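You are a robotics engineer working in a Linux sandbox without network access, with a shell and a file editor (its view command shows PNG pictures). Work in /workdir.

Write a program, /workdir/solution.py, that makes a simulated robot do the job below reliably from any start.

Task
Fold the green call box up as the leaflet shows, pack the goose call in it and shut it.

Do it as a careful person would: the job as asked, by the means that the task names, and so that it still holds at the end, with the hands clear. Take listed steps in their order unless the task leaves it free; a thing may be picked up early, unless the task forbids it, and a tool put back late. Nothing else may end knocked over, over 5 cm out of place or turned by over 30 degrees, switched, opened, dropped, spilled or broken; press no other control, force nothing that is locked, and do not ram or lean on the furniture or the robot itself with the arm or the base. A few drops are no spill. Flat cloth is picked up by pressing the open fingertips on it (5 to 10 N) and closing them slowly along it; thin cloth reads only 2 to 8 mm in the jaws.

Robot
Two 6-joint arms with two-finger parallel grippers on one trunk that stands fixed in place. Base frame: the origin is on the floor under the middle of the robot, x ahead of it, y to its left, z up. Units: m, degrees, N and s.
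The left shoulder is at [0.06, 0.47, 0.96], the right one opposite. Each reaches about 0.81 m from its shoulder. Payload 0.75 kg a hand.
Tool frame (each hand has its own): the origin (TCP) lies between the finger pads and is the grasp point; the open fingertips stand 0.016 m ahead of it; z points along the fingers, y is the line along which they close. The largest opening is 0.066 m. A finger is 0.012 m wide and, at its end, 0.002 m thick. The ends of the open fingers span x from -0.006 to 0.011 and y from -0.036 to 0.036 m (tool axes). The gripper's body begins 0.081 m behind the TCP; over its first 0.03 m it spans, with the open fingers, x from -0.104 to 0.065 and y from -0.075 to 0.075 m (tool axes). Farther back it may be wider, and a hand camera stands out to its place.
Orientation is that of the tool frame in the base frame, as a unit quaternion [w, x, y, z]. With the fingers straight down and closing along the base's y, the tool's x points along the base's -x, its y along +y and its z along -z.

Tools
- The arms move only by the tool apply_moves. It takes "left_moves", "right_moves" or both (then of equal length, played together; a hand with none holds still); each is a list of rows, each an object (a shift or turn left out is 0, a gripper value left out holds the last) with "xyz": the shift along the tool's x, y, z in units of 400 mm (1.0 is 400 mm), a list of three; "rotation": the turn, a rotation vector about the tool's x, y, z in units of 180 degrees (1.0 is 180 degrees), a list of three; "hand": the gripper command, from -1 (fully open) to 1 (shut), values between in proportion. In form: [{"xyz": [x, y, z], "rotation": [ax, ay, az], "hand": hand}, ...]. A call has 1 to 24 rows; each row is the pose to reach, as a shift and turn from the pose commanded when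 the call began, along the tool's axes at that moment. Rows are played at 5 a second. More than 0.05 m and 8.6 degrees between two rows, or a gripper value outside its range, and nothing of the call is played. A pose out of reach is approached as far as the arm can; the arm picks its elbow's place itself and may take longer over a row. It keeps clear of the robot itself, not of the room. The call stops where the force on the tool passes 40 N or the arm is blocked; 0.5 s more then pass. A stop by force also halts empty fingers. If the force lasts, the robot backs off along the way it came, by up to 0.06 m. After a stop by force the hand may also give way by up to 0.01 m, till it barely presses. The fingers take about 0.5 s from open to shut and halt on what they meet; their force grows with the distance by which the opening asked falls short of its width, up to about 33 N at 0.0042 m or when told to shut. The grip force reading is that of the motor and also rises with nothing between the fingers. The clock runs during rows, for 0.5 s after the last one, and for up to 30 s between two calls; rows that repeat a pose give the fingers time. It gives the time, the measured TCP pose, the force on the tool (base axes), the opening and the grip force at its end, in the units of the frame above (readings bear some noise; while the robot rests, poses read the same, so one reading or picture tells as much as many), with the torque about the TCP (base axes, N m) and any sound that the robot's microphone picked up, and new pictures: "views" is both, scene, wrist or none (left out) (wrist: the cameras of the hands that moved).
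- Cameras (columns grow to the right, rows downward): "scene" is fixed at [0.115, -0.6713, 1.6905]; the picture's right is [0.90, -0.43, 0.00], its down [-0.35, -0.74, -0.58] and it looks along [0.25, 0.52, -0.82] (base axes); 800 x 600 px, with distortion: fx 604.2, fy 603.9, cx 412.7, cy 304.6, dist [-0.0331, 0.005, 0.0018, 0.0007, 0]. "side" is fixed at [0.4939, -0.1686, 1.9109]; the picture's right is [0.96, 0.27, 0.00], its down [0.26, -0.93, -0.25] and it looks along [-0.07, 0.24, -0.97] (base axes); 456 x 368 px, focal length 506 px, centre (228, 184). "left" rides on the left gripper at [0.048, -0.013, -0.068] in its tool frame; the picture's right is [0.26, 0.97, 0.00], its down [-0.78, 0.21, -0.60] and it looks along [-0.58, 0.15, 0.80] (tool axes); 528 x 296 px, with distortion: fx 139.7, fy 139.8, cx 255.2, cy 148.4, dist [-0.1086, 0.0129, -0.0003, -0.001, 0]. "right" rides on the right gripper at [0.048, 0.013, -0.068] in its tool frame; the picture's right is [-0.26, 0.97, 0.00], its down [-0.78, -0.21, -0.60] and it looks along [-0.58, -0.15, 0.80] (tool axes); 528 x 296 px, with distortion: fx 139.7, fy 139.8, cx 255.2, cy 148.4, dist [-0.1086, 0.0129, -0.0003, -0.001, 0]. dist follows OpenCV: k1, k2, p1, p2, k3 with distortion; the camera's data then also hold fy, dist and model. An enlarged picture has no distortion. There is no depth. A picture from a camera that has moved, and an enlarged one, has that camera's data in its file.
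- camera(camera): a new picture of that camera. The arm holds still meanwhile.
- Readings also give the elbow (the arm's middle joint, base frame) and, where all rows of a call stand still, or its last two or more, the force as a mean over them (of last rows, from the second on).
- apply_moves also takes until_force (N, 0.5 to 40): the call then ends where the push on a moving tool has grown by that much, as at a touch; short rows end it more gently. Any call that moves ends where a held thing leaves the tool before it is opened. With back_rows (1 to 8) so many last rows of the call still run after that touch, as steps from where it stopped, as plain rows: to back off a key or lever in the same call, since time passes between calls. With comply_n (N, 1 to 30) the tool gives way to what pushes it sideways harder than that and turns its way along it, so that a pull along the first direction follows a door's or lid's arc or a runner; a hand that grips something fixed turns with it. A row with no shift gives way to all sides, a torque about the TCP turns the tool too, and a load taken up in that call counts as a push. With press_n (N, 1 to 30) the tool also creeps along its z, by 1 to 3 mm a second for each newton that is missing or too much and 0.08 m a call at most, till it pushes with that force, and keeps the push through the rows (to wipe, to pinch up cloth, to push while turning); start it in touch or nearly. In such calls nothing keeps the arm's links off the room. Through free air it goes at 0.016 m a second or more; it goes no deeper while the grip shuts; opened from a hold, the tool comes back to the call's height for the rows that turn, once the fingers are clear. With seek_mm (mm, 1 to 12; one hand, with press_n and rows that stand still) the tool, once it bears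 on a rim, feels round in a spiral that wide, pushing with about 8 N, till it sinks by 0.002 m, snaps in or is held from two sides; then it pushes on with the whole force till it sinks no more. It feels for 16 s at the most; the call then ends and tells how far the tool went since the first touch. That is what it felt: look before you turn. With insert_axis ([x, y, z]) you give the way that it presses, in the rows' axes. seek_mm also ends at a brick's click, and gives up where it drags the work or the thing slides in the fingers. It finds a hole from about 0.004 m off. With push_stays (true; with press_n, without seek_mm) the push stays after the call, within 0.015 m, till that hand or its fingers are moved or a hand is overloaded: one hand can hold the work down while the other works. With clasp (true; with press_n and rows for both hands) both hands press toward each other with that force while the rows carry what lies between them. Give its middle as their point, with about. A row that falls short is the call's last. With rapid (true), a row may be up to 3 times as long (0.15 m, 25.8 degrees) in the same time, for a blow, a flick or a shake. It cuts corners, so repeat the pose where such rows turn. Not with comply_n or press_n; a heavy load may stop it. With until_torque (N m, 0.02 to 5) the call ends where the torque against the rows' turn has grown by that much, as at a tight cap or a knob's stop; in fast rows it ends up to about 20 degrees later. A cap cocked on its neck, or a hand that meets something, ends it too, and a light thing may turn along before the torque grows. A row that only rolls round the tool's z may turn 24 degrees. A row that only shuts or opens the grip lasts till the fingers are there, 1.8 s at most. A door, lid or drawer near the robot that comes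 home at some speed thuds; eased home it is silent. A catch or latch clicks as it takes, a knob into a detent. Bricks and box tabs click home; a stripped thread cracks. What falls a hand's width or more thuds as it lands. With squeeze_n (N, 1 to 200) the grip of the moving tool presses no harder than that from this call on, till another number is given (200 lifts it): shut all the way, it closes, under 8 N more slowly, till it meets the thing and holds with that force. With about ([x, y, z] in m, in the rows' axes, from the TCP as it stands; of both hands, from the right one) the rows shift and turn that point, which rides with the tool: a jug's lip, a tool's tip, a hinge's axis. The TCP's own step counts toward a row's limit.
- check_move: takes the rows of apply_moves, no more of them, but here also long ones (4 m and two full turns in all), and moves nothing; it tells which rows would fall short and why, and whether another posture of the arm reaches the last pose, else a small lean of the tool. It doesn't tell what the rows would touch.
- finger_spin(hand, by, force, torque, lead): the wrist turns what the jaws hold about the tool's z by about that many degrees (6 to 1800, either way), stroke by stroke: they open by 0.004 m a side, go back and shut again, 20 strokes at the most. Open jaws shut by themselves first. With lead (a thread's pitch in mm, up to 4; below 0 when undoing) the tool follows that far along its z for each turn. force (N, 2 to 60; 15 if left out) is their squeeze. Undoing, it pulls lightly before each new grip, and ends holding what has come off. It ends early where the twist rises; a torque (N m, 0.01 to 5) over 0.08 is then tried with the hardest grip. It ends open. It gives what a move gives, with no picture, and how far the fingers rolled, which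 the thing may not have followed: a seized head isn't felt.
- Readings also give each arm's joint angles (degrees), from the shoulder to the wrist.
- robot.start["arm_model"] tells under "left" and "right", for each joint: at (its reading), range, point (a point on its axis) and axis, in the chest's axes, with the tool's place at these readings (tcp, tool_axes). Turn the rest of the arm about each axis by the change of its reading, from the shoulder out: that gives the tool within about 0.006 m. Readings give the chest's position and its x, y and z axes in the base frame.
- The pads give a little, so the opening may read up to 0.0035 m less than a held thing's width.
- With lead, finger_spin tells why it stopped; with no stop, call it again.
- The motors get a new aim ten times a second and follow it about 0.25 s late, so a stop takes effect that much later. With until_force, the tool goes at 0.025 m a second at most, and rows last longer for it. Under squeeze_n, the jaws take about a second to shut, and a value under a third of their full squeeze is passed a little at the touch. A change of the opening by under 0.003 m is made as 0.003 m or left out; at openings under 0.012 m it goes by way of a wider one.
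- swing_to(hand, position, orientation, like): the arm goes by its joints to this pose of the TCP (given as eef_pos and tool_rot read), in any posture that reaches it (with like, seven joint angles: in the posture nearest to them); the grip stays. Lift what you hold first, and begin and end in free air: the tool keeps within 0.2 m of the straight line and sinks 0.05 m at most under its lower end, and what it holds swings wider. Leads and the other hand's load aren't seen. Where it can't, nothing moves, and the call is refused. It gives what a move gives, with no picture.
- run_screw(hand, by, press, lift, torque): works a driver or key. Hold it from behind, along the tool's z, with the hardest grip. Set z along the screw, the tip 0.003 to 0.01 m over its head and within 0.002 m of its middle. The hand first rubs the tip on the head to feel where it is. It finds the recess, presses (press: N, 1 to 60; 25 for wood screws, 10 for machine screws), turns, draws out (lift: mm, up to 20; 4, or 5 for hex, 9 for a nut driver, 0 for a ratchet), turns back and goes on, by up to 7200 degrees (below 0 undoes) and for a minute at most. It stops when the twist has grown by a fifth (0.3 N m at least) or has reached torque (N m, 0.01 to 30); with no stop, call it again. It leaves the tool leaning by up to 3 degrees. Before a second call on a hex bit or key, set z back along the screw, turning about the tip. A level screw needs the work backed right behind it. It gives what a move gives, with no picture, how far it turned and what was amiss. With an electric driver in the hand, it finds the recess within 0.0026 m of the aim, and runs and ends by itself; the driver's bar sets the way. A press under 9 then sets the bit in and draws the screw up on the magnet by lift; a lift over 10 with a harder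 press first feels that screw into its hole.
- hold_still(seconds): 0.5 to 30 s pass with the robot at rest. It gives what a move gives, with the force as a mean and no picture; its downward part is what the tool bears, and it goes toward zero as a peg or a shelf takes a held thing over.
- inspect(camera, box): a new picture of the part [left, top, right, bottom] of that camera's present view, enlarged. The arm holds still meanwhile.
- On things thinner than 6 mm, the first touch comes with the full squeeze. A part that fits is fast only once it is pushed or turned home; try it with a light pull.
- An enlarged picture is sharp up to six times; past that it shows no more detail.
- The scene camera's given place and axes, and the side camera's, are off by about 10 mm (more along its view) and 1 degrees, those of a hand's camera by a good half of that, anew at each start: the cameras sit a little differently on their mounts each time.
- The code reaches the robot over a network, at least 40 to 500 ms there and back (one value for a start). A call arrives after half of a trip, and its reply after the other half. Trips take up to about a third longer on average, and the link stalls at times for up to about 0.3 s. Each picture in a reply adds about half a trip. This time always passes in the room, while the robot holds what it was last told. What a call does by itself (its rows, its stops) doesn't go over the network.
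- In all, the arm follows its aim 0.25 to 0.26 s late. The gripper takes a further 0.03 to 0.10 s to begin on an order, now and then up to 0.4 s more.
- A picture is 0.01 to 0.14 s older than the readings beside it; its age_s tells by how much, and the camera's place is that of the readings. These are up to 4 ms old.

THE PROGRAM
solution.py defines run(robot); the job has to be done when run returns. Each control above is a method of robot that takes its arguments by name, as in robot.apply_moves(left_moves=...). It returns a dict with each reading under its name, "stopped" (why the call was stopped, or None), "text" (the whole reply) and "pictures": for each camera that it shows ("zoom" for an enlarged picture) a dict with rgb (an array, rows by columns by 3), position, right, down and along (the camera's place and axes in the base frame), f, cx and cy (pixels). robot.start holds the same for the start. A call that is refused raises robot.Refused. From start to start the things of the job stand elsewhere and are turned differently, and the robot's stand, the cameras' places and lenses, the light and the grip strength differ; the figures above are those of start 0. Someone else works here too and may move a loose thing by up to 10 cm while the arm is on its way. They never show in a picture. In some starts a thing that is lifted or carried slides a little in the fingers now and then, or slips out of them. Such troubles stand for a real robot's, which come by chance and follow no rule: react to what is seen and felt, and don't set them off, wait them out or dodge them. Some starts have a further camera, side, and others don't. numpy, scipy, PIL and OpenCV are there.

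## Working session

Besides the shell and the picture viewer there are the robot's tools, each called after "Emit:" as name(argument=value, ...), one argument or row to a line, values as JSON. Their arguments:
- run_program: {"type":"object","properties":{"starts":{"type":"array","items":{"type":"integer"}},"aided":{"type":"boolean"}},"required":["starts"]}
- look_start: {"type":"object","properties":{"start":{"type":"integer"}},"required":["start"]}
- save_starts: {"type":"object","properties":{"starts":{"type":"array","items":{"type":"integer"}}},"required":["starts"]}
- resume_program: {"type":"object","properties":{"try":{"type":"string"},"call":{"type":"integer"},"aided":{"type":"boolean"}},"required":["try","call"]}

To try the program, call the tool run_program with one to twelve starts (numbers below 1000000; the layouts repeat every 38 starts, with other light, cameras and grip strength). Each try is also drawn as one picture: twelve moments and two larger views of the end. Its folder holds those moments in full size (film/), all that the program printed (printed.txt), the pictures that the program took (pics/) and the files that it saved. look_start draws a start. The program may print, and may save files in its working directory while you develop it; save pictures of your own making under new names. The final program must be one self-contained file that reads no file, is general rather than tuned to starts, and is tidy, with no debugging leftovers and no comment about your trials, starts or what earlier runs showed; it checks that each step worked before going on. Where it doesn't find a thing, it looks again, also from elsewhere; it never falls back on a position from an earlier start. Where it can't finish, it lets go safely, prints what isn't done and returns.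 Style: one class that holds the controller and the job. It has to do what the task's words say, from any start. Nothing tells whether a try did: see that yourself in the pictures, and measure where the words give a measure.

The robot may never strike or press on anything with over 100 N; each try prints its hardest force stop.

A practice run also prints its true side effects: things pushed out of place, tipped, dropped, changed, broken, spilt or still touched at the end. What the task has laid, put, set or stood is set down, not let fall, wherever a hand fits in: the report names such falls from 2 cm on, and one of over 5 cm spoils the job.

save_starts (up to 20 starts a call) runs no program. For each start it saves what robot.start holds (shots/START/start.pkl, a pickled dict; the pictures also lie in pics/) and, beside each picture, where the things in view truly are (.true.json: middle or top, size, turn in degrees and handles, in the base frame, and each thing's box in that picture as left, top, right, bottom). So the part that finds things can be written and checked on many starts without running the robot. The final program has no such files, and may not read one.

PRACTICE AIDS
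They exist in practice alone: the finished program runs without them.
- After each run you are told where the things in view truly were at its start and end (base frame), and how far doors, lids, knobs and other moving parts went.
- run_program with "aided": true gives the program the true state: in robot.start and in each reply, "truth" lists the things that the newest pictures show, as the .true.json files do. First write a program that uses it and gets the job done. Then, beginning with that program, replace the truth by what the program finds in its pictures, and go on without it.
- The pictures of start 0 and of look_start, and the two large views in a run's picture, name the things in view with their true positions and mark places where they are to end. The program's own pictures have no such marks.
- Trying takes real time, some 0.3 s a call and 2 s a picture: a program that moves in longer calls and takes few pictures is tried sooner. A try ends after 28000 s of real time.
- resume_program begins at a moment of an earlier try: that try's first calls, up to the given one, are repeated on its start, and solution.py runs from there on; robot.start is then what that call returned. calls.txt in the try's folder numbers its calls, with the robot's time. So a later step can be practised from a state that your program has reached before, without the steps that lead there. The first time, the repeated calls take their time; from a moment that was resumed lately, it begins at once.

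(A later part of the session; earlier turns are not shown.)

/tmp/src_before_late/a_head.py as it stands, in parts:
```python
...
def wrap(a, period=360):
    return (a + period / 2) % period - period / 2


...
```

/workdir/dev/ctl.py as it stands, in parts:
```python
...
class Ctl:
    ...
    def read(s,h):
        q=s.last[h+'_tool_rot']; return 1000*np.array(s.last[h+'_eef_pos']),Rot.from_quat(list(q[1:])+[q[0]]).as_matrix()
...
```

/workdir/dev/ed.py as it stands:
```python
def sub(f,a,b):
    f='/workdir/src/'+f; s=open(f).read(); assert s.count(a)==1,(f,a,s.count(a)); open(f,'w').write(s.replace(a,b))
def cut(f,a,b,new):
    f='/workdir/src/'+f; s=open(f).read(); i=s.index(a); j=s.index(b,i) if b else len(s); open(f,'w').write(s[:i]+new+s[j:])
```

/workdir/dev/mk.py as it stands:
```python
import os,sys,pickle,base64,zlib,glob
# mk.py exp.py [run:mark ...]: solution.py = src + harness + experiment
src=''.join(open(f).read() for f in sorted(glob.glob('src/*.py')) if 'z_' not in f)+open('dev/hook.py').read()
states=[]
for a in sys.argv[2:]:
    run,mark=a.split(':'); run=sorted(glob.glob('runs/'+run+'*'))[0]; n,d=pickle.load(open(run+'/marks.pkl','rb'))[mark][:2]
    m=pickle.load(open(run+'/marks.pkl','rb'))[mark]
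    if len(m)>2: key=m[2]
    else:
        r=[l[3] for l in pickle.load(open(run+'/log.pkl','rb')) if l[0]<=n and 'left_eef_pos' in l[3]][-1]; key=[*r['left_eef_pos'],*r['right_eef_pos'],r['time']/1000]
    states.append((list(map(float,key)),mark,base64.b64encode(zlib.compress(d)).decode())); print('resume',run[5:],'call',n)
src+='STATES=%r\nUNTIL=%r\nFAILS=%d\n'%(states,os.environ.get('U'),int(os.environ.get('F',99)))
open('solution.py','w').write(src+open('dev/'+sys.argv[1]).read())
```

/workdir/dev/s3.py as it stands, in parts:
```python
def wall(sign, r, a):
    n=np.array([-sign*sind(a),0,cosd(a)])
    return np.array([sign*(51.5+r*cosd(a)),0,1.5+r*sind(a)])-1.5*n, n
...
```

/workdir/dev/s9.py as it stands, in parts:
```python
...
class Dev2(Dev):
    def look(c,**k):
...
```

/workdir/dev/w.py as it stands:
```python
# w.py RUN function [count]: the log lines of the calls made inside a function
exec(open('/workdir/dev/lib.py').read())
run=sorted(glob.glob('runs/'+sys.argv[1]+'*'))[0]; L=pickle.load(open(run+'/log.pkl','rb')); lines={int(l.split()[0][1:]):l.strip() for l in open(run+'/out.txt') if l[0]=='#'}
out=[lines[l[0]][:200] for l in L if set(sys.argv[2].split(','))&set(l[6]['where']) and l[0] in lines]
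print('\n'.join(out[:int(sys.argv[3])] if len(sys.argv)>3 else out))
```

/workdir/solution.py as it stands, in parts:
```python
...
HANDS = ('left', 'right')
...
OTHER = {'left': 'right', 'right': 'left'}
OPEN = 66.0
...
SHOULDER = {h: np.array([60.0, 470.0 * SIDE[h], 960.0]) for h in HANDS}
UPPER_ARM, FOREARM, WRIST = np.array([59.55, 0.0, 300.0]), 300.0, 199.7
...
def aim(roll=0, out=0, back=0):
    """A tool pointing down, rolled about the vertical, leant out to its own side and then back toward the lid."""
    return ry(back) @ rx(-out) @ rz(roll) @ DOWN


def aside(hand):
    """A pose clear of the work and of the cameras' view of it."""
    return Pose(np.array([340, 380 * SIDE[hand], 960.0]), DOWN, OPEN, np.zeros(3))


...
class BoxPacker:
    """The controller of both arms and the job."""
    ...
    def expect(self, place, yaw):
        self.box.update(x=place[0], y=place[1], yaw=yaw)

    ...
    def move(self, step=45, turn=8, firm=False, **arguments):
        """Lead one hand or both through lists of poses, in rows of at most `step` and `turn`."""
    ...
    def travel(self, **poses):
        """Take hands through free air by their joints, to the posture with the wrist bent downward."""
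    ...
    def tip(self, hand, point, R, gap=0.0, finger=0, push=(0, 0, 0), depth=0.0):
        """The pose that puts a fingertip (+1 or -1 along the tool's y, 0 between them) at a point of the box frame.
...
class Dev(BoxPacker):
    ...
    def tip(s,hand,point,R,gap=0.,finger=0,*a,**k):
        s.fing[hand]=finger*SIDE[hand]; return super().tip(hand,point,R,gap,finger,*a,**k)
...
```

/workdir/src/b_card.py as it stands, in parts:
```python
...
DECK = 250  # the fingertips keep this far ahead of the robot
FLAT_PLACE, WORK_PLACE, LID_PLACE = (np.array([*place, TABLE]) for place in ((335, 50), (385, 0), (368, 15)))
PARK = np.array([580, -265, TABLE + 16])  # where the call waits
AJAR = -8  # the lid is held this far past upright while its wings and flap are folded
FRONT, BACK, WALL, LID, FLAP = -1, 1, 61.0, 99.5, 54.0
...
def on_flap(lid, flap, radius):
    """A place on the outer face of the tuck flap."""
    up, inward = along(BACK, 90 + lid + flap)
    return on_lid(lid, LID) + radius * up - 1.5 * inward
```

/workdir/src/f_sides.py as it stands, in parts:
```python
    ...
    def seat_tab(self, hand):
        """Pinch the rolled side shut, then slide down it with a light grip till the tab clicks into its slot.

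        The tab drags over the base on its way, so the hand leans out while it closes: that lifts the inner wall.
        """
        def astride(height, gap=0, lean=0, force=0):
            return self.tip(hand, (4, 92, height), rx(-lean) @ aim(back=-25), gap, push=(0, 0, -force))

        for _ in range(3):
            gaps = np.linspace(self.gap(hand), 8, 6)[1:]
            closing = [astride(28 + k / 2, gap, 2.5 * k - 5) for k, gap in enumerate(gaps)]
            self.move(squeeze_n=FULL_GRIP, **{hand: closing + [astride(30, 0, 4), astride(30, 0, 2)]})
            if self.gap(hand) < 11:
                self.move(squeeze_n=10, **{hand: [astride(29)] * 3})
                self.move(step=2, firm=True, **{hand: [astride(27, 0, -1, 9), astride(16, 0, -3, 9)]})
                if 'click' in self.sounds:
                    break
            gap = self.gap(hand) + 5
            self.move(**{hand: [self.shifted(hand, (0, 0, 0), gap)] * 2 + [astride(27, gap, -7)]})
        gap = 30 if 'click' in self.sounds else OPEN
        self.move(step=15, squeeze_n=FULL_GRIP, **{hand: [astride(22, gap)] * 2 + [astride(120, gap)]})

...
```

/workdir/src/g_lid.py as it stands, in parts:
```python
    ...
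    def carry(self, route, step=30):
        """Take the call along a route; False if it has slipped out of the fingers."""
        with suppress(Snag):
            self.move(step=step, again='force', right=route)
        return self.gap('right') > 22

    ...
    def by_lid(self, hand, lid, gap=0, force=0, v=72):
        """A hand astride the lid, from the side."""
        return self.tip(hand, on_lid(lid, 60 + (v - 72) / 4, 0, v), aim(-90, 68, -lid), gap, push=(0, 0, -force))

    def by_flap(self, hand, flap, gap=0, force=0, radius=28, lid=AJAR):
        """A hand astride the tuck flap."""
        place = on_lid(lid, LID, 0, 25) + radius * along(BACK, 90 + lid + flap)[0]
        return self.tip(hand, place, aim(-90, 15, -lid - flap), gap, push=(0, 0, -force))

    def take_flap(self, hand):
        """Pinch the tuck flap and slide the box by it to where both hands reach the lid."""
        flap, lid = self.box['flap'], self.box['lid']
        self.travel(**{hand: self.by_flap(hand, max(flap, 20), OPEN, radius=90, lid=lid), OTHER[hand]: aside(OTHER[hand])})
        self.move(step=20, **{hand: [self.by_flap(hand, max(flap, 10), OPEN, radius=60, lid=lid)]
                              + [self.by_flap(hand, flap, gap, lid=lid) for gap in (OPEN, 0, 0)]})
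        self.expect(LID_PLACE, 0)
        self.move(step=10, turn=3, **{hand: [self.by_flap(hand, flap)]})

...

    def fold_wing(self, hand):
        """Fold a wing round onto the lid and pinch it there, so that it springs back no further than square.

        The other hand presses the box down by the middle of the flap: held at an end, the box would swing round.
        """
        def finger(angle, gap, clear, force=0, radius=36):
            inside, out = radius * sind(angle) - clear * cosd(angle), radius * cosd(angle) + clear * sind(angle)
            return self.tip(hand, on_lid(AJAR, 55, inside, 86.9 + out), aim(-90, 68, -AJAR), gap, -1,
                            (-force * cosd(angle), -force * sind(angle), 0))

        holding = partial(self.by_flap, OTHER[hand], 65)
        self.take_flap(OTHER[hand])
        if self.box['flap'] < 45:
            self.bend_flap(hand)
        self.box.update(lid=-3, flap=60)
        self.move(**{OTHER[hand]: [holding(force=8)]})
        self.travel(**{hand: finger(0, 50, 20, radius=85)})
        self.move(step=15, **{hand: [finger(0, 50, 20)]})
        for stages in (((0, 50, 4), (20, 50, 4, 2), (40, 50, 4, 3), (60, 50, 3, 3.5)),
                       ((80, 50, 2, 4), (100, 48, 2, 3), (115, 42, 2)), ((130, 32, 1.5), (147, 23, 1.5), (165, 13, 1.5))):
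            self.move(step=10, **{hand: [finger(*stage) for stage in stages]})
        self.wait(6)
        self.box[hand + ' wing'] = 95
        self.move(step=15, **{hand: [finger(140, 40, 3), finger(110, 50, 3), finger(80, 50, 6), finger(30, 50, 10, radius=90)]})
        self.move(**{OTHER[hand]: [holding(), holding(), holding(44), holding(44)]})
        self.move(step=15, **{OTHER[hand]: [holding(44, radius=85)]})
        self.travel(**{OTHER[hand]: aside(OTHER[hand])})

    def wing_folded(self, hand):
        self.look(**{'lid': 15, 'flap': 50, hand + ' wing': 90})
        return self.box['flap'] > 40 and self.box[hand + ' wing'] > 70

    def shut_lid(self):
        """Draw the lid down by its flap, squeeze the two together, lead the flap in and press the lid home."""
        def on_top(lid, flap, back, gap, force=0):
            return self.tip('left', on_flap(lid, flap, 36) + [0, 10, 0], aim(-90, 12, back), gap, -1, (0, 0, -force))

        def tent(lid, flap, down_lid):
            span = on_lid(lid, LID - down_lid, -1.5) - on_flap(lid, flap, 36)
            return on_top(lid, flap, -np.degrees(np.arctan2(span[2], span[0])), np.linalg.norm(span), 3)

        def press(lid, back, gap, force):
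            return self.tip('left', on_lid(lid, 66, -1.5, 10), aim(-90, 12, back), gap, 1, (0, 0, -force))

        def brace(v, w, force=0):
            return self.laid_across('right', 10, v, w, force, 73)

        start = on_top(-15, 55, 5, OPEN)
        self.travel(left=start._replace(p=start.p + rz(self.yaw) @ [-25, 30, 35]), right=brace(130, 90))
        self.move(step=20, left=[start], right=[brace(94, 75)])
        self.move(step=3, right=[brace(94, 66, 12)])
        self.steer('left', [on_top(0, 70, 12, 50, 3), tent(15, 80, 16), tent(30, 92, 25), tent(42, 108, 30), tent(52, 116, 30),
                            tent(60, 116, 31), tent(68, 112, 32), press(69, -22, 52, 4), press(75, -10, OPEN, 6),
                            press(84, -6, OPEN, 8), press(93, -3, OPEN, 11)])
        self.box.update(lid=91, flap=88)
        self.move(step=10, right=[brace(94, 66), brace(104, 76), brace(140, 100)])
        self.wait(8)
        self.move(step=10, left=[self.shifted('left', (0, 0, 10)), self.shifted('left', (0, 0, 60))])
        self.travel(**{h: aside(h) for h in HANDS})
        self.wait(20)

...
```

```bash
cd /workdir; bash dev/sum.sh 075 | cut -c1-260
```

```text
runs/075_start55
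  cal 44 box=(299,61,741,-23) call=(377,-327,756,-126)
  parked 54 call=(576,-276,756,-90)
  loose 122 box=(335,48,742,93) F=21 Lid=13
  walls 149 box=(339,41,741,94) F=91 Lid=-2 T=9 Lfe=-24 Rfe=-24 B=88 Lbe=-14 Rbe=-14 bears 3.3 look0.83
  faced 158 box=(383,-4,741,0)
  earsL 182 box=(382,-4,741,0) F=75 Lfe=103 B=74 Lbe=96
  earsR 206 Rfe=103 Rbe=97
  sideL 234 box=(397,-7,741,-11) F=90 Lo=90 Lfe=90 B=89 Lbe=89 Li=85 Lt=94 #224click tab t83 i96
  sideR 258 box=(397,2,741,11) Rt=94 Ro=90 Rfe=90 Rbe=90 Ri=85 #248click tab t83 i96
  wingR 283 box=(373,18,741,0) Rt=86 T=60 Li=93 Lt=86 Ri=93 Rw=95 look0.73
  wings 302 box=(383,14,741,2) Lw=96 look0.80
  packed 314 box=(379,14,741,1) call=(395,11,759,-88) T=48
  END  WITHDRAW
Not done: shut the lid (the left arm cannot reach its work).
runs/075_start56
  cal 44 box=(241,40,741,-14) call=(410,-198,756,-129)
  parked 54 call=(580,-268,756,-89)
  loose 148 box=(335,53,742,92) F=20 Lid=13
  walls 175 box=(339,47,741,93) F=89 Lid=-2 Lfe=-14 Rfe=-14 B=89 Lbe=-17 Rbe=-17 bears 3.5
  faced 184 box=(382,2,741,1)
  earsL 208 F=73 Lfe=103 B=75 Lbe=98
  earsR 232 box=(381,3,741,1) Rfe=103 Rbe=97
  sideL 260 box=(396,-1,741,-11) F=90 Lfe=90 B=88 Lbe=90 Lo=90 Li=85 Lt=94 #250click tab t83 i96
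  sideR 284 box=(397,4,741,12) Rfe=90 Ro=90 Rbe=90 Rt=94 Ri=85 #274click tab t84 i96
  wingR 309 box=(373,18,741,0) T=58 Rw=97 look0.83
  wings 328 box=(378,19,741,2) Lw=97 look0.79
  packed 346 box=(374,18,741,1) call=(391,16,759,-88) T=47
  END  WITHDRAW
Not done: shut the lid (the left arm cannot reach its work).
runs/075_start57
  cal 44 box=(374,97,741,-32) call=(503,-171,756,124)
  parked 54 call=(579,-282,756,90)
  loose 158 box=(348,48,742,94) F=21 Lid=14
  walls 185 box=(352,42,741,95) Lbe=-15 F=89 Lid=-2 Lfe=-13 Rfe=-13 Rbe=-15 B=88 bears 1.2
  faced 194 box=(387,-7,741,1)
  earsL 218 box=(386,-6,741,1) Lbe=97 F=73 Lfe=103 B=73
  earsR 242 Rfe=103 Rbe=97
  sideL 279 box=(402,-9,741,-11) Lbe=90 F=90 Lo=90 Lfe=90 B=88 Li=98 Lt=81 #260stop #260click #264stop WITHDRAW look0.96{'lefttop':(95,81,4),'leftinner':(86,98,4)}
  sideR 303 box=(403,0,741,11) Rt=94 Ro=90 Rfe=90 Rbe=90 Ri=86 #293click tab t86 i93 look1.00{'lefttop':(96,81,4),'leftinner':(86,98,4)}
  wingR 328 box=(377,11,741,-1) T=58 Rw=97 look0.86{'lefttop':(96,81,3),'leftinner':(86,98,3)}
  wings 347 box=(370,9,741,2) Lw=97 look0.84{'lefttop':(96,81,3),'leftinner':(87,98,3)}
  packed 365 box=(364,7,741,1) call=(382,2,759,90) T=48
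  shut 389 box=(370,6,741,-2) call=(387,1,759,87) Lid=92 T=88 look0.91{'lid':(125,92,2),'lefttop':(97,82,3),'leftinner':(87,98,3)}
  END 
runs/075_start58
  cal 44 box=(312,157,741,22) call=(351,-247,756,133)
  parked 54 call=(580,-272,756,90)
  loose 113 box=(345,49,742,94) F=21 Lid=13
  walls 140 box=(348,43,741,95) F=89 Lid=-2 T=8 Lfe=-15 Rfe=-15 B=89 Lbe=-16 Rbe=-16 bears 3.4
  faced 149 box=(385,1,741,1)
  earsL 173 box=(385,-1,741,1) F=73 Lfe=103 B=72 Lbe=97
  earsR 197 Rfe=103 Rbe=96
  sideL 225 box=(399,-3,741,-11) F=90 Lo=90 Lfe=90 B=88 Lbe=90 Li=85 Lt=94 #215click tab t84 i95
  sideR 249 box=(402,4,741,12) Ro=90 Rfe=90 Rbe=90 Ri=85 Rt=94 #239click tab t83 i96
  failedwingR 275 box=(347,19,741,3) T=59 Li=94 Lt=85 Ri=94 Rt=85 Rw=4 #257stop #260stop WITHDRAW look0.88{'lefttop':(95,85,4)} FAILED-wingR
  wingR 294 box=(352,38,741,-4) Rw=94 look0.81{'lefttop':(95,85,4)}
  wings 313 box=(363,10,741,0) Lw=94 look0.83{'lefttop':(95,85,4),'righttop':(95,85,4)}
  packed 325 box=(360,10,741,-1) call=(375,6,759,90) T=48
  shut 349 box=(370,9,741,-6) call=(385,3,759,86) Lid=92 T=88 Ri=85 Rt=95 look0.96{'lefttop':(97,85,3)}
  END 
runs/075_start59
  cal 44 box=(341,30,741,13) call=(399,-267,756,-80)
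  parked 54 call=(577,-277,756,-91)
  loose 104 box=(345,60,742,88) F=19 Lid=14 look0.84 look0.84
  walls 131 box=(348,56,741,88) F=89 Lid=-2 Lfe=-13 Rfe=-13 B=89 Lbe=-16 Rbe=-16 bears 2.3 look0.83
  faced 140 box=(386,-2,741,-1) B=85 look0.75
  earsL 164 F=74 Lfe=103 B=73 Lbe=97 look0.86
  earsR 188 Rfe=103 Rbe=98 look0.80
  sideL 216 box=(400,-8,741,-13) F=90 Lo=90 Lfe=90 B=89 Lbe=90 Li=86 Lt=93 #206click tab t85 i94 look0.84
  sideR 240 box=(401,0,741,11) Ro=90 Rfe=90 Rbe=90 Rt=94 Ri=85 #230click tab t86 i94
  wingR 265 box=(377,12,741,-1) T=59 Rw=97 look0.74
  wings 284 box=(380,15,741,0) Lw=97 look0.77
  packed 296 box=(376,13,741,-2) call=(392,9,759,-90) T=48
  END  WITHDRAW
Not done: shut the lid (the left arm cannot reach its work).
runs/075_start60
  cal 44 box=(331,133,741,4) call=(328,-204,756,64)
  parked 56 call=(580,-280,756,90)
  loose 114 box=(347,58,742,89) F=20 Lid=12
  walls 141 box=(349,54,741,89) F=89 Lid=-2 Lfe=-16 Rfe=-16 B=90 Lbe=-20 Rbe=-20 bears 3.2 look0.99{'front':(123,89,6)}
  faced 150 box=(389,-6,741,0) look0.93{'front':(124,88,3)}
  earsL 174 box=(388,-7,741,0) F=73 Lfe=103 B=74 Lbe=97
  earsR 198 box=(388,-6,741,0) Rfe=103 Rbe=97
  sideL 226 box=(402,-8,741,-12) F=89 Lo=90 Lfe=90 B=88 Lbe=90 Li=85 Lt=94 #216click tab t84 i95
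  sideR 250 box=(406,2,741,12) Ro=90 Rfe=90 Rbe=90 Rt=94 Ri=85 #240click tab t86 i94
  wingR 275 box=(380,12,741,-2) T=60 Rw=96 look0.79
  wings 294 box=(385,11,741,2) Lw=96 look0.82
  packed 306 box=(382,10,741,1) call=(398,6,759,92) T=48
  END  WITHDRAW
Not done: shut the lid (the left arm cannot reach its work).
runs/075_start61
  cal 44 box=(291,-22,741,-3) call=(361,-369,756,69)
  parked 56 call=(577,-272,756,91)
  loose 140 box=(333,52,742,94) F=28 Lid=9 #128stop
  walls 167 box=(336,46,741,96) F=89 B=89 Lid=-2 Rfe=-13 Lfe=-13 Lbe=-18 Rbe=-18 bears 3.3 look0.94{'front':(99,89,3)}
  faced 176 box=(382,1,741,2) look0.85
  earsL 200 F=73 B=73 Lfe=103 Lbe=98
  earsR 224 box=(381,2,741,2) Rfe=103 Rbe=97
  sideL 252 box=(396,-3,741,-10) F=90 B=88 Lfe=89 Lbe=89 Lo=90 Li=84 Lt=95 #242click tab t83 i96
  sideR 276 box=(396,5,741,12) Rt=94 Rfe=90 Rbe=90 Ro=90 Ri=85 #266click tab t85 i95
  wingR 301 box=(372,12,741,0) Rt=86 T=59 Li=93 Lt=86 Ri=93 Rw=98 look0.79
  failedwings 320 box=(381,12,741,2) Lw=28 look0.88 FAILED-wings
  failedwings 339 box=(388,16,741,2) look0.88 FAILED-wings
  END 
runs/075_start62
  cal 44 box=(340,93,741,1) call=(525,-116,756,21)
  parked 56 call=(580,-270,756,90)
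  loose 151 box=(342,52,742,95) F=20 Lid=13
  walls 178 box=(344,47,741,95) F=89 Lid=-2 T=9 Lfe=-13 Rfe=-13 B=89 Lbe=-18 Rbe=-18 bears 2.9 look0.77{'front':(119,89,7)}
  faced 187 box=(386,4,741,0) look0.80{'front':(120,87,3)}
  earsL 211 F=75 Lfe=103 B=73 Lbe=98
  earsR 235 box=(385,5,741,0) Rfe=103 Rbe=99
  sideL 263 box=(397,-4,742,-11) F=90 Lfe=89 B=89 Lbe=89 Lo=90 Li=84 Lt=95 #253click tab t84 i95
  sideR 287 box=(397,4,741,12) Ro=90 Rfe=90 Rbe=90 Rt=94 Ri=85 #277click tab t84 i96
  wingR 312 box=(374,15,741,0) T=58 Rw=99 look0.71
  wings 331 box=(377,20,741,2) Lw=98 look0.73
  packed 343 box=(374,18,741,1) call=(390,14,759,92) T=47
  END  WITHDRAW
Not done: shut the lid (the left arm cannot reach its work).
```

```bash
cd /workdir && python3 dev/w.py 075_start61 fold_wing,withdraw | cut -c1-170; grep -n "stopped" runs/075_start61/out.txt runs/075_start57/out.txt | cut -c1-330
```

```text
#277 L[18 24 247] e[-2 -1 1] F[-7 15 -5] R[-136 365 206] e[2 1 2] |
#278 L[52 27 189] e[1 2 -1] g1.8 F[-12 18 1] | B=90 Lid=0 T=0 box=(397,5,742,12)
#279 L[70 25 189] e[1 0 0] g1.8 F[-18 15 0] | Lid=-3 T=-2 box=(366,15,744,0,3)
#280 R[64 165 143] e[1 0 -2] |
#281 R[60 74 123] e[0 2 2] g1.8 | T=-1 box=(363,15,746,0,4)
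#282 L[69 26 179] e[1 1 2] g1.8 F[11 -15 -0] R[75 73 120] e[3 1 1] g1.8 | Lid=-5 T=54 box=(361,14,751,1,11)
#283 L[68 25 153] e[1 0 2] g1.8 R[80 73 117] e[2 1 1] g1.8 | B=88 F=91 Lt=94 Lid=-13 Ri=86 T=115 box=(358,14,750,1,9)
#284 L[51 30 170] e[9 5 -7] g1.8 R[47 67 121] e[-11 -5 -1] g15.1 | B=83 F=83 Li=92 Lt=88 Lid=2 Ri=92 Rw=16 Rt=88 T=106 box=(280,23,822,1,43)
#285 R[64 165 144] e[0 0 -1] | B=89 F=89 Li=93 Lt=86 Lid=-1 Ri=93 Rw=1 Rt=86 T=59 box=(376,11,742,1)
#286 L[42 22 177] e[-0 -3 0] g2.1 | T=61
#287 R[77 171 115] e[-1 -1 1] | T=62
#288 R[78 121 113] e[-0 -2 -1] |
#289 R[26 103 121] e[-3 -5 0] | B=90 Lid=-2 Rw=76 T=63
#290 R[28 74 121] e[2 0 -0] | Rw=118
#291 R[50 53 117] e[1 1 -2] | B=91 Lid=-5 Rw=165 T=66 box=(373,12,742,0)
#292 | F=90 Rw=167
#293 R[25 171 120] e[1 1 -2] | Rw=98
#294 L[42 22 179] e[0 -3 2] | Lid=-4 T=59 box=(372,12,741,0)
#295 L[-6 22 206] e[-0 -3 -1] |
#296 L[-30 364 202] e[1 -1 -2] |
#302 L[-35 368 206] e[2 -0 2] R[-27 25 208] e[0 -0 0] |
#303 R[26 24 179] e[0 -1 2] g1.8 | Lid=-2 T=61 box=(374,13,742,1)
#304 R[43 24 182] e[-1 -1 4] g1.8 | T=55 box=(377,16,743,1,2)
#305 R[42 25 178] e[-0 0 1] g2.1 | Lid=0 T=60 box=(386,15,742,1)
#306 L[77 171 112] e[-2 -1 -2] | B=90 T=62 box=(386,14,742,1)
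#307 L[79 123 114] e[-0 0 -0] | Lw=1
#308 L[25 104 121] e[-5 -4 0] | Lw=70
#309 L[32 77 121] e[5 4 -0] | B=91 Lw=38 T=63
#310 L[56 62 119] e[7 10 1] | Lw=17 Lid=-2 T=66 box=(381,11,743,3,2)
#311 | T=67
#312 L[23 169 121] e[-0 -1 -1] | Lw=28 box=(381,11,743,3,1)
#313 R[43 25 180] e[1 -0 4] | B=90 T=59 box=(381,12,741,2)
#314 R[-6 26 206] e[0 1 -2] |
#315 R[-32 393 207] e[-1 -2 3] |
#321 L[-32 338 207] e[-1 1 3] R[-36 23 206] e[-1 -2 3] |
#322 R[21 22 177] e[1 -2 2] g1.8 | Lid=0 T=62 box=(381,14,742,3)
#323 R[42 22 182] e[-1 -3 4] g1.8 | T=52 box=(385,17,742,0)
#324 R[42 24 178] e[0 -2 1] g2.1 | Lid=1 T=60 box=(387,16,742,0)
#325 L[80 174 112] e[1 2 -2] | T=61
#326 L[77 124 112] e[-2 1 -2] | T=62
#327 L[23 102 121] e[-6 -6 0] | Lw=75
#328 L[32 78 121] e[6 5 -0] | B=91 Lw=39 Lid=0 T=63 box=(387,16,742,1)
#329 L[62 63 118] e[13 11 -0] F[-11 12 8] | Lw=16 Lid=-1 T=67 box=(383,11,744,2,2)
#330 | Lw=19 Lid=0 T=66 box=(383,10,744,2,3)
#331 L[24 171 121] e[1 0 -0] | B=90 Lw=29 Lid=-1 T=67 box=(383,11,743,2,2)
#332 R[43 22 180] e[1 -3 4] | Lid=0 T=58 box=(388,16,741,2)
#333 R[-6 25 207] e[0 -0 0] |
#334 R[-33 394 206] e[-2 -1 2] |
runs/075_start61/out.txt:85:#128 R[-107 28 2] e[5 -5 -1] | F=15 stopped in row 7 (left hand): the force on the tool passed its limit at 40 N (the readings are from after the 
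runs/075_start57/out.txt:203:#260 L[5 89 32] e[1 -3 16] g8.6 | B=87 Li=100 Lt=81 box=(402,-10,741,-12) heard: click stopped in row 8 (left hand): the force on the tool passed its limit at 40 N (the readings are from after the 
runs/075_start57/out.txt:207:#264 L[5 88 31] e[1 -4 15] g9.0 | Li=99 stopped in row 2 (left hand): the force on the tool passed its limit at 40 N (the readings are from after the 
```

```bash
cd /workdir && for r in runs/075_*; do echo $r; sed -n '/== sideR/,$p' $r/out.txt | grep "^  look" | cut -c1-200; done; python3 dev/w.py 075_start58 fold_wing | head -14 | cut -c1-200; python3 dev/w.py 075_start59 fold_wing | cut -c1-150
```

```text
runs/075_start55
  look 0.73 [0.5 1.1 0.3] {'lid': (1, -4, 1), 'left top': (94, 86, 4), 'left inner': (86, 93, 4), 'right top': (94, 86, 4), 'right inner': (86, 93, 4)}
  look 0.80 [0.4 1.0 0.0] {'left top': (94, 86, 4), 'left inner': (86, 94, 4), 'right top': (93, 86, 4), 'right inner': (86, 93, 4)}
runs/075_start56
  look 0.83 [2.0 -3.4 -0.8] {'left back ear': (84, 90, 3), 'right wing': (103, 97, 2)}
  look 0.79 [2.3 -4.1 -0.2] {'left back ear': (84, 90, 2), 'right wing': (103, 97, 2)}
runs/075_start57
  look 0.86 [-4.1 4.3 0.6] {'flap': (49, 58, 1), 'left top': (96, 81, 3), 'left inner': (86, 98, 3)}
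  look 0.84 [-3.6 3.6 -0.2] {'left top': (96, 81, 3), 'left inner': (87, 98, 3)}
  look 0.91 [-2.6 4.3 -0.1] {'front': (96, 89, 2), 'lid': (125, 92, 2), 'left top': (97, 82, 3), 'left inner': (87, 98, 3), 'left wing': (102, 96, 3), 'right top': (89, 95, 4)}
runs/075_start58
  look 0.88 [-1.7 -1.1 0.2] {'left top': (95, 85, 4), 'left inner': (86, 94, 4), 'right top': (94, 85, 4), 'right inner': (86, 94, 4)}
  look 0.81 [-2.4 -0.2 -0.0] {'left top': (95, 85, 4), 'left inner': (86, 94, 4), 'right top': (94, 85, 4), 'right inner': (86, 94, 4)}
  look 0.83 [-1.2 -1.4 0.7] {'left top': (95, 85, 4), 'left inner': (86, 94, 4), 'left wing': (101, 94, 2), 'right top': (95, 85, 4), 'right inner': (86, 94, 4)}
  look 0.96 [-1.2 -1.0 -0.1] {'left top': (97, 85, 3), 'left inner': (87, 95, 3), 'left wing': (101, 94, 20)}
runs/075_start59
  look 0.74 [-2.5 1.8 0.5] {}
  look 0.77 [-1.7 0.6 0.6] {'flap': (63, 58, 1), 'right wing': (102, 97, 2)}
runs/075_start60
  look 0.79 [-4.8 3.2 1.0] {}
  look 0.82 [-4.0 2.8 0.5] {'front': (95, 90, 2)}
runs/075_start61
  look 0.79 [1.1 -0.0 -0.1] {'left top': (94, 86, 4), 'left inner': (86, 93, 4), 'right front ear': (83, 90, 1), 'right top': (92, 86, 4), 'right inner': (86, 93, 4)}
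  look 0.88 [1.3 -0.7 0.3] {'left top': (94, 86, 4), 'left inner': (86, 93, 4), 'right front ear': (83, 90, 1), 'right inner': (86, 93, 4)}
  look 0.88 [0.9 -0.2 -0.6] {'lid': (5, 0, 1), 'left top': (95, 86, 4), 'left inner': (86, 93, 4), 'right front ear': (83, 90, 1), 'right inner': (86, 93, 4)}
runs/075_start62
  look 0.71 [2.1 -2.4 -1.0] {'front': (96, 90, 2), 'right wing': (104, 99, 2)}
  look 0.73 [1.8 -3.5 -0.3] {'front': (96, 90, 2), 'right wing': (104, 99, 2)}
#250 L[18 23 248] e[-2 -2 1] F[-6 15 -4] R[-144 362 204] e[-0 2 0] |
#251 L[47 26 188] e[0 1 -1] g1.8 | B=90 Lid=1 T=10 box=(401,4,742,12,1)
#252 L[64 24 189] e[-0 -1 0] g1.8 F[-13 13 -4] | Lid=0 T=9 box=(365,14,749,0,6)
#253 R[63 166 144] e[-0 1 -1] |
#254 R[61 70 121] e[1 -2 -1] g1.8 | Lid=-1 box=(364,14,750,0,6)
#255 L[66 23 178] e[-2 -1 1] g1.8 F[8 -16 -2] R[70 70 116] e[-2 -2 -3] g1.8 | Lid=-7 T=55 box=(361,14,750,0,9)
#256 L[65 22 153] e[-2 -3 2] g1.8 R[75 71 113] e[-2 -1 -4] g1.8 | B=89 Lid=-13 T=115 box=(358,13,751,0,10)
#257 L[51 29 175] e[8 4 -2] g1.8 R[45 62 125] e[-13 -10 3] g13.7 | B=82 Li=93 Lt=87 Lid=4 Rbe=89 Ri=93 Rw=17 Rt=87 T=106 box=(285,27,829,-1,44) stopped in row 5 (right hand): the arm was blocked; the 
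#258 | B=83 Lt=86 box=(285,28,828,-1,44)
#259 | Rw=18 box=(285,29,828,-1,43)
#260 L[49 30 171] e[7 5 -5] g1.8 R[45 62 123] e[-14 -10 1] g13.7 | B=82 Li=94 Lt=85 Rbe=90 Ri=94 Rw=17 Rt=85 box=(282,28,828,0,45) stopped in row 3 (right hand): the arm was blocked; the commanded pos
#276 L[-24 24 210] e[0 -1 1] R[-29 396 205] e[1 -1 1] |
#277 L[30 22 180] e[1 -2 3] g1.8 | Lid=-2 T=63 box=(347,18,742,3)
#278 L[45 23 181] e[1 -2 2] g1.8 | T=64 box=(359,16,750,0,9)
#241 L[16 23 248] e[-3 -2 1] R[-141 363 204] e[-1 1 -0] |
#242 L[52 25 191] e[1 0 1] g2.0 F[-10 17 -1] | B=90 Lid=0 box=(400,0,742,11)
#243 L[71 24 190] e[1 -1 1] g2.0 F[-16 15 1] | Lid=-3 T=-3 box=(370,11,744,0,3)
#244 R[63 166 145] e[0 1 0] |
#245 R[61 72 122] e[1 0 -0] g2.0 | Lid=-4 T=-1 box=(366,12,745,-1,4)
#246 L[68 25 180] e[0 -0 3] g2.0 R[74 72 119] e[2 0 -0] g2.0 | Lid=-10 T=56 box=(364,11,748,0,7)
#247 L[68 23 153] e[0 -2 2] g2.0 R[79 73 116] e[2 1 -1] g2.0 | B=89 Lid=-16 T=116 box=(363,11,749,0,8)
#248 L[42 23 177] e[-0 -2 1] g2.0 R[60 74 121] e[0 1 -1] g2.0 | Lid=-2 T=65 box=(362,11,747,0,6)
#249 R[63 166 144] e[0 1 -1] | T=59 box=(379,10,742,-1)
#250 L[42 22 177] e[-0 -3 0] g2.0 | T=63
#251 R[78 173 113] e[-1 0 -1] | T=64
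#252 R[79 123 113] e[0 0 -1] |
#253 R[26 105 121] e[-4 -3 0] | B=90 Lid=-3 Ri=86 Rw=73 T=65
#254 R[28 75 120] e[2 2 -2] | Rw=115
#255 R[50 55 117] e[2 3 -1] | B=91 Li=87 Lid=-6 Rw=164 T=68 box=(376,12,742,-2)
#256 | B=90 Rw=165
#257 R[24 171 121] e[0 1 -1] | Rw=97 T=69
#258 L[44 23 179] e[2 -2 2] | Lid=-4 T=59 box=(377,12,741,-1)
#259 L[-6 25 206] e[-1 -0 -2] |
#260 L[-32 364 203] e[-1 -1 -1] |
#266 L[-39 366 206] e[2 0 2] R[-20 25 209] e[-1 -0 1] |
#267 R[36 24 177] e[2 -1 1] g2.0 | Lid=-2 T=61 box=(381,15,743,-1,1)
#268 R[43 24 178] e[1 -0 1] g2.0 | Lid=-1 T=56 box=(382,15,742,-1)
#269 R[41 24 176] e[-1 -1 -0] g2.0 | Lid=0 T=60 box=(381,14,742,0)
#270 L[79 172 113] e[0 -0 -1] |
#271 L[78 123 114] e[-0 -0 -0] |
#272 L[26 104 120] e[-4 -4 -1] | Lw=71 T=61
#273 L[28 74 120] e[2 0 -1] | Lw=118
#274 L[51 54 116] e[2 2 -2] | B=91 Lw=169 Lid=-2 Rt=93 T=62 box=(379,13,742,0)
#275 | Lw=166 Lid=-1
#276 L[23 170 121] e[-1 -0 -1] | Lw=97
#277 R[42 23 181] e[-0 -2 4] | T=58 box=(380,15,741,0)
#278 R[-6 26 208] e[-1 1 0] |
#279 R[-30 395 204] e[1 0 -0] |
```

```bash
cd /workdir && python3 - <<'E'
exec(open('dev/ed.py').read())
cut('g_lid.py','    def take_flap(self, hand):','    def fold_wing(self, hand):','''    def take_flap(self, hand, place):
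        """Pinch the tuck flap, and slide the box by it to a place."""
        flap, lid = self.box['flap'], self.box['lid'] if abs(self.box['lid'] - AJAR) > 12 else AJAR
        self.travel(**{hand: self.by_flap(hand, max(flap, 20), OPEN, radius=90, lid=lid), OTHER[hand]: aside(OTHER[hand])})
        self.move(step=20, **{hand: [self.by_flap(hand, max(flap, 10), OPEN, radius=60, lid=lid)]
                              + [self.by_flap(hand, flap, gap, lid=lid) for gap in (OPEN, 0, 0)]})
        self.expect(place, 0)
        self.move(step=10, turn=3, **{hand: [self.by_flap(hand, flap)]})

    def bend_flap(self, hand):
        """Pinch the lid past its wing with one hand, while the other bends the flap that it holds past square.

        That hand stops at the level: any further, and its body would hook the front wall.
        """
        def turn(*stages):
            self.move(**{OTHER[hand]: [self.by_flap(OTHER[hand], max(flap, self.box['flap']), lid=lid) for lid, flap in stages],
                         hand: [self.by_lid(hand, lid, force=5) for lid, _ in stages]})

        self.travel(**{hand: self.by_lid(hand, AJAR, OPEN, v=165)})
        self.move(step=20, **{hand: [self.by_lid(hand, AJAR, gap) for gap in (OPEN, 0, 0)]})
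        turn((-4, 20), (-6, 40), (-8, 60))
        turn((-10, 80), (-12, 102), (-12, 102))
        turn((-8, 85), (AJAR, 60))
        self.move(step=20, **{hand: [self.by_lid(hand, AJAR, gap) for gap in (0, 50, 50)] + [self.by_lid(hand, AJAR, 50, v=165)]})

''')
sub('g_lid.py','force=0, radius=36):','force=0, radius=34):')
sub('g_lid.py','''        holding = partial(self.by_flap, OTHER[hand], 65)
        self.take_flap(OTHER[hand])
        if self.box['flap'] < 45:
            self.bend_flap(hand)
        self.box.update(lid=-3, flap=60)
''','''        holding, flat = partial(self.by_flap, OTHER[hand], 60), self.box['flap'] < 35
        self.take_flap(OTHER[hand], WORK_PLACE if flat else LID_PLACE)
        if flat:
            self.bend_flap(hand)
        self.box.update(lid=AJAR, flap=56)
''')
sub('g_lid.py',"self.box['flap'] > 40 and self.box[hand","self.box['flap'] > 35 and self.box[hand")
sub('b_card.py','(368, 15)','(358, 18)')
sub('b_card.py','AJAR = -8  # the lid is held this far past upright while its wings and flap are folded','AJAR = -2  # the open lid rests this far past upright')
sub('g_lid.py','''        start = on_top(-15, 55, 5, OPEN)
''','''        self.look(lid=15, flap=25)
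        for hand in HANDS:
            if self.box[hand + ' wing'] < 70 or np.linalg.norm(self.origin - LID_PLACE) > 20:
                self.fold_wing(hand)
        start = on_top(-15, 50, 5, OPEN)
''')
sub('g_lid.py',"on_flap(lid, flap, 36) + [0, 10, 0], aim(-90, 12, back)","on_flap(lid, flap, 36) + [0, 10, 0], aim(-90, max(12, 18 - lid / 5), back)")
sub('f_sides.py','''                self.move(step=2, firm=True, **{hand: [astride(27, 0, -1, 9), astride(16, 0, -3, 9)]})
''','''                with suppress(Snag):
                    self.move(step=2, firm=True, again='left the tool', **{hand: [astride(27, 0, -1, 9), astride(16, 0, -3, 9)]})
''')
E
grep -h "left the tool" runs/07*/out.txt | head -2 | cut -c1-300
F=2 python3 dev/mk.py s9.py && python3 dev/dry.py 1 | tail -9
python3 - <<'E'
src=open('/workdir/solution.py').read().split('# ------------------------------------------------------------------ development')[0]
G={}; exec(src,G); globals().update(G)
c=BoxPacker.__new__(BoxPacker)
for x,y,a in ((358,18,0),(372,4,0),(372,4,-6),(380,18,0)):
    c.box=dict(x=x,y=y,yaw=a); out=[]
    for lid,flap,back,gap in((-15,50,5,66),(0,70,12,50),(15,80,0,50),(30,92,-10,50)):
        P=c.tip('left', on_flap(lid, flap, 36) + [0, 10, 0], aim(-90, max(12,18-lid/5), back), gap, -1)
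        out.append(np.linalg.norm(P.p-WRIST*P.R[:,2]-SHOULDER['left']))
        if lid==-15: out.append(np.linalg.norm(P.p+[-25,30,35]-WRIST*P.R[:,2]-SHOULDER['left']))
    print(x,y,a,np.round(out))
E
```

```text
#217 R[-68 62 88] e[-57 -69 -17] g0.0 | Lbe=89 Lfe=93 Li=108 Lt=50 box=(407,-4,742,-12) stopped in row 4 (left hand): the held thing left the tool; the commanded pose is now the measured one
#185 L[8 72 33] e[4 -1 7] | F=90 Lbe=90 Lfe=94 Li=105 Lo=89 Lt=52 stopped in row 3 (left hand): the held thing left the tool; the commanded pose is now the measured one
  #157 ['lead:1062'] {'right jump': -21}
== sideR call 168 t=444
== wingR call 189 t=493
== wings call 204 t=531
== packed call 213 t=554
  #216 ['shut_lid:1347'] {'right table': -4}
== shut call 234 t=615
The box is folded, packed and shut.
time 615 calls 234
358 18 0 [573. 548. 559. 520. 491.]
372 4 0 [592. 566. 578. 539. 509.]
372 4 -6 [605. 579. 590. 544. 509.]
380 18 0 [588. 563. 575. 533. 502.]
```

```bash
cd /workdir && python3 - <<'E'
exec(open('dev/ed.py').read())
sub('g_lid.py','''    def bend_flap(self, hand):''','''    def release_flap(self, hand):
        self.move(**{hand: [self.by_flap(hand, 60, gap) for gap in (0, 0, 44, 44)]})
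        self.move(step=15, **{hand: [self.by_flap(hand, 60, 44, radius=85)]})
        self.travel(**{hand: aside(hand)})
        self.box.update(lid=AJAR, flap=56)

    def bend_flap(self, hand):''')
sub('g_lid.py','''        holding, flat = partial(self.by_flap, OTHER[hand], 60), self.box['flap'] < 35
''','''        flat = self.box['flap'] < 35
''')
sub('g_lid.py','''        self.box.update(lid=AJAR, flap=56)
        self.move(**{OTHER[hand]: [holding(force=8)]})
''','''        self.move(**{OTHER[hand]: [self.by_flap(OTHER[hand], 60, force=8)]})
''')
sub('g_lid.py','''        self.move(**{OTHER[hand]: [holding(), holding(), holding(44), holding(44)]})
        self.move(step=15, **{OTHER[hand]: [holding(44, radius=85)]})
        self.travel(**{OTHER[hand]: aside(OTHER[hand])})
''','''        self.release_flap(OTHER[hand])
''')
sub('g_lid.py','''            if self.box[hand + ' wing'] < 70 or np.linalg.norm(self.origin - LID_PLACE) > 20:
                self.fold_wing(hand)
''','''            if self.box[hand + ' wing'] < 70:
                self.fold_wing(hand)
        if np.linalg.norm(self.origin - LID_PLACE) > 20 or abs(wrap(self.yaw)) > 8:
            self.take_flap('left', LID_PLACE)
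            self.release_flap('left')
''')
E
F=2 python3 dev/mk.py s9.py && python3 dev/dry.py 1 | tail -4
```

```text
  #216 ['shut_lid:1353'] {'right table': -4}
== shut call 234 t=615
The box is folded, packed and shut.
time 615 calls 234
```

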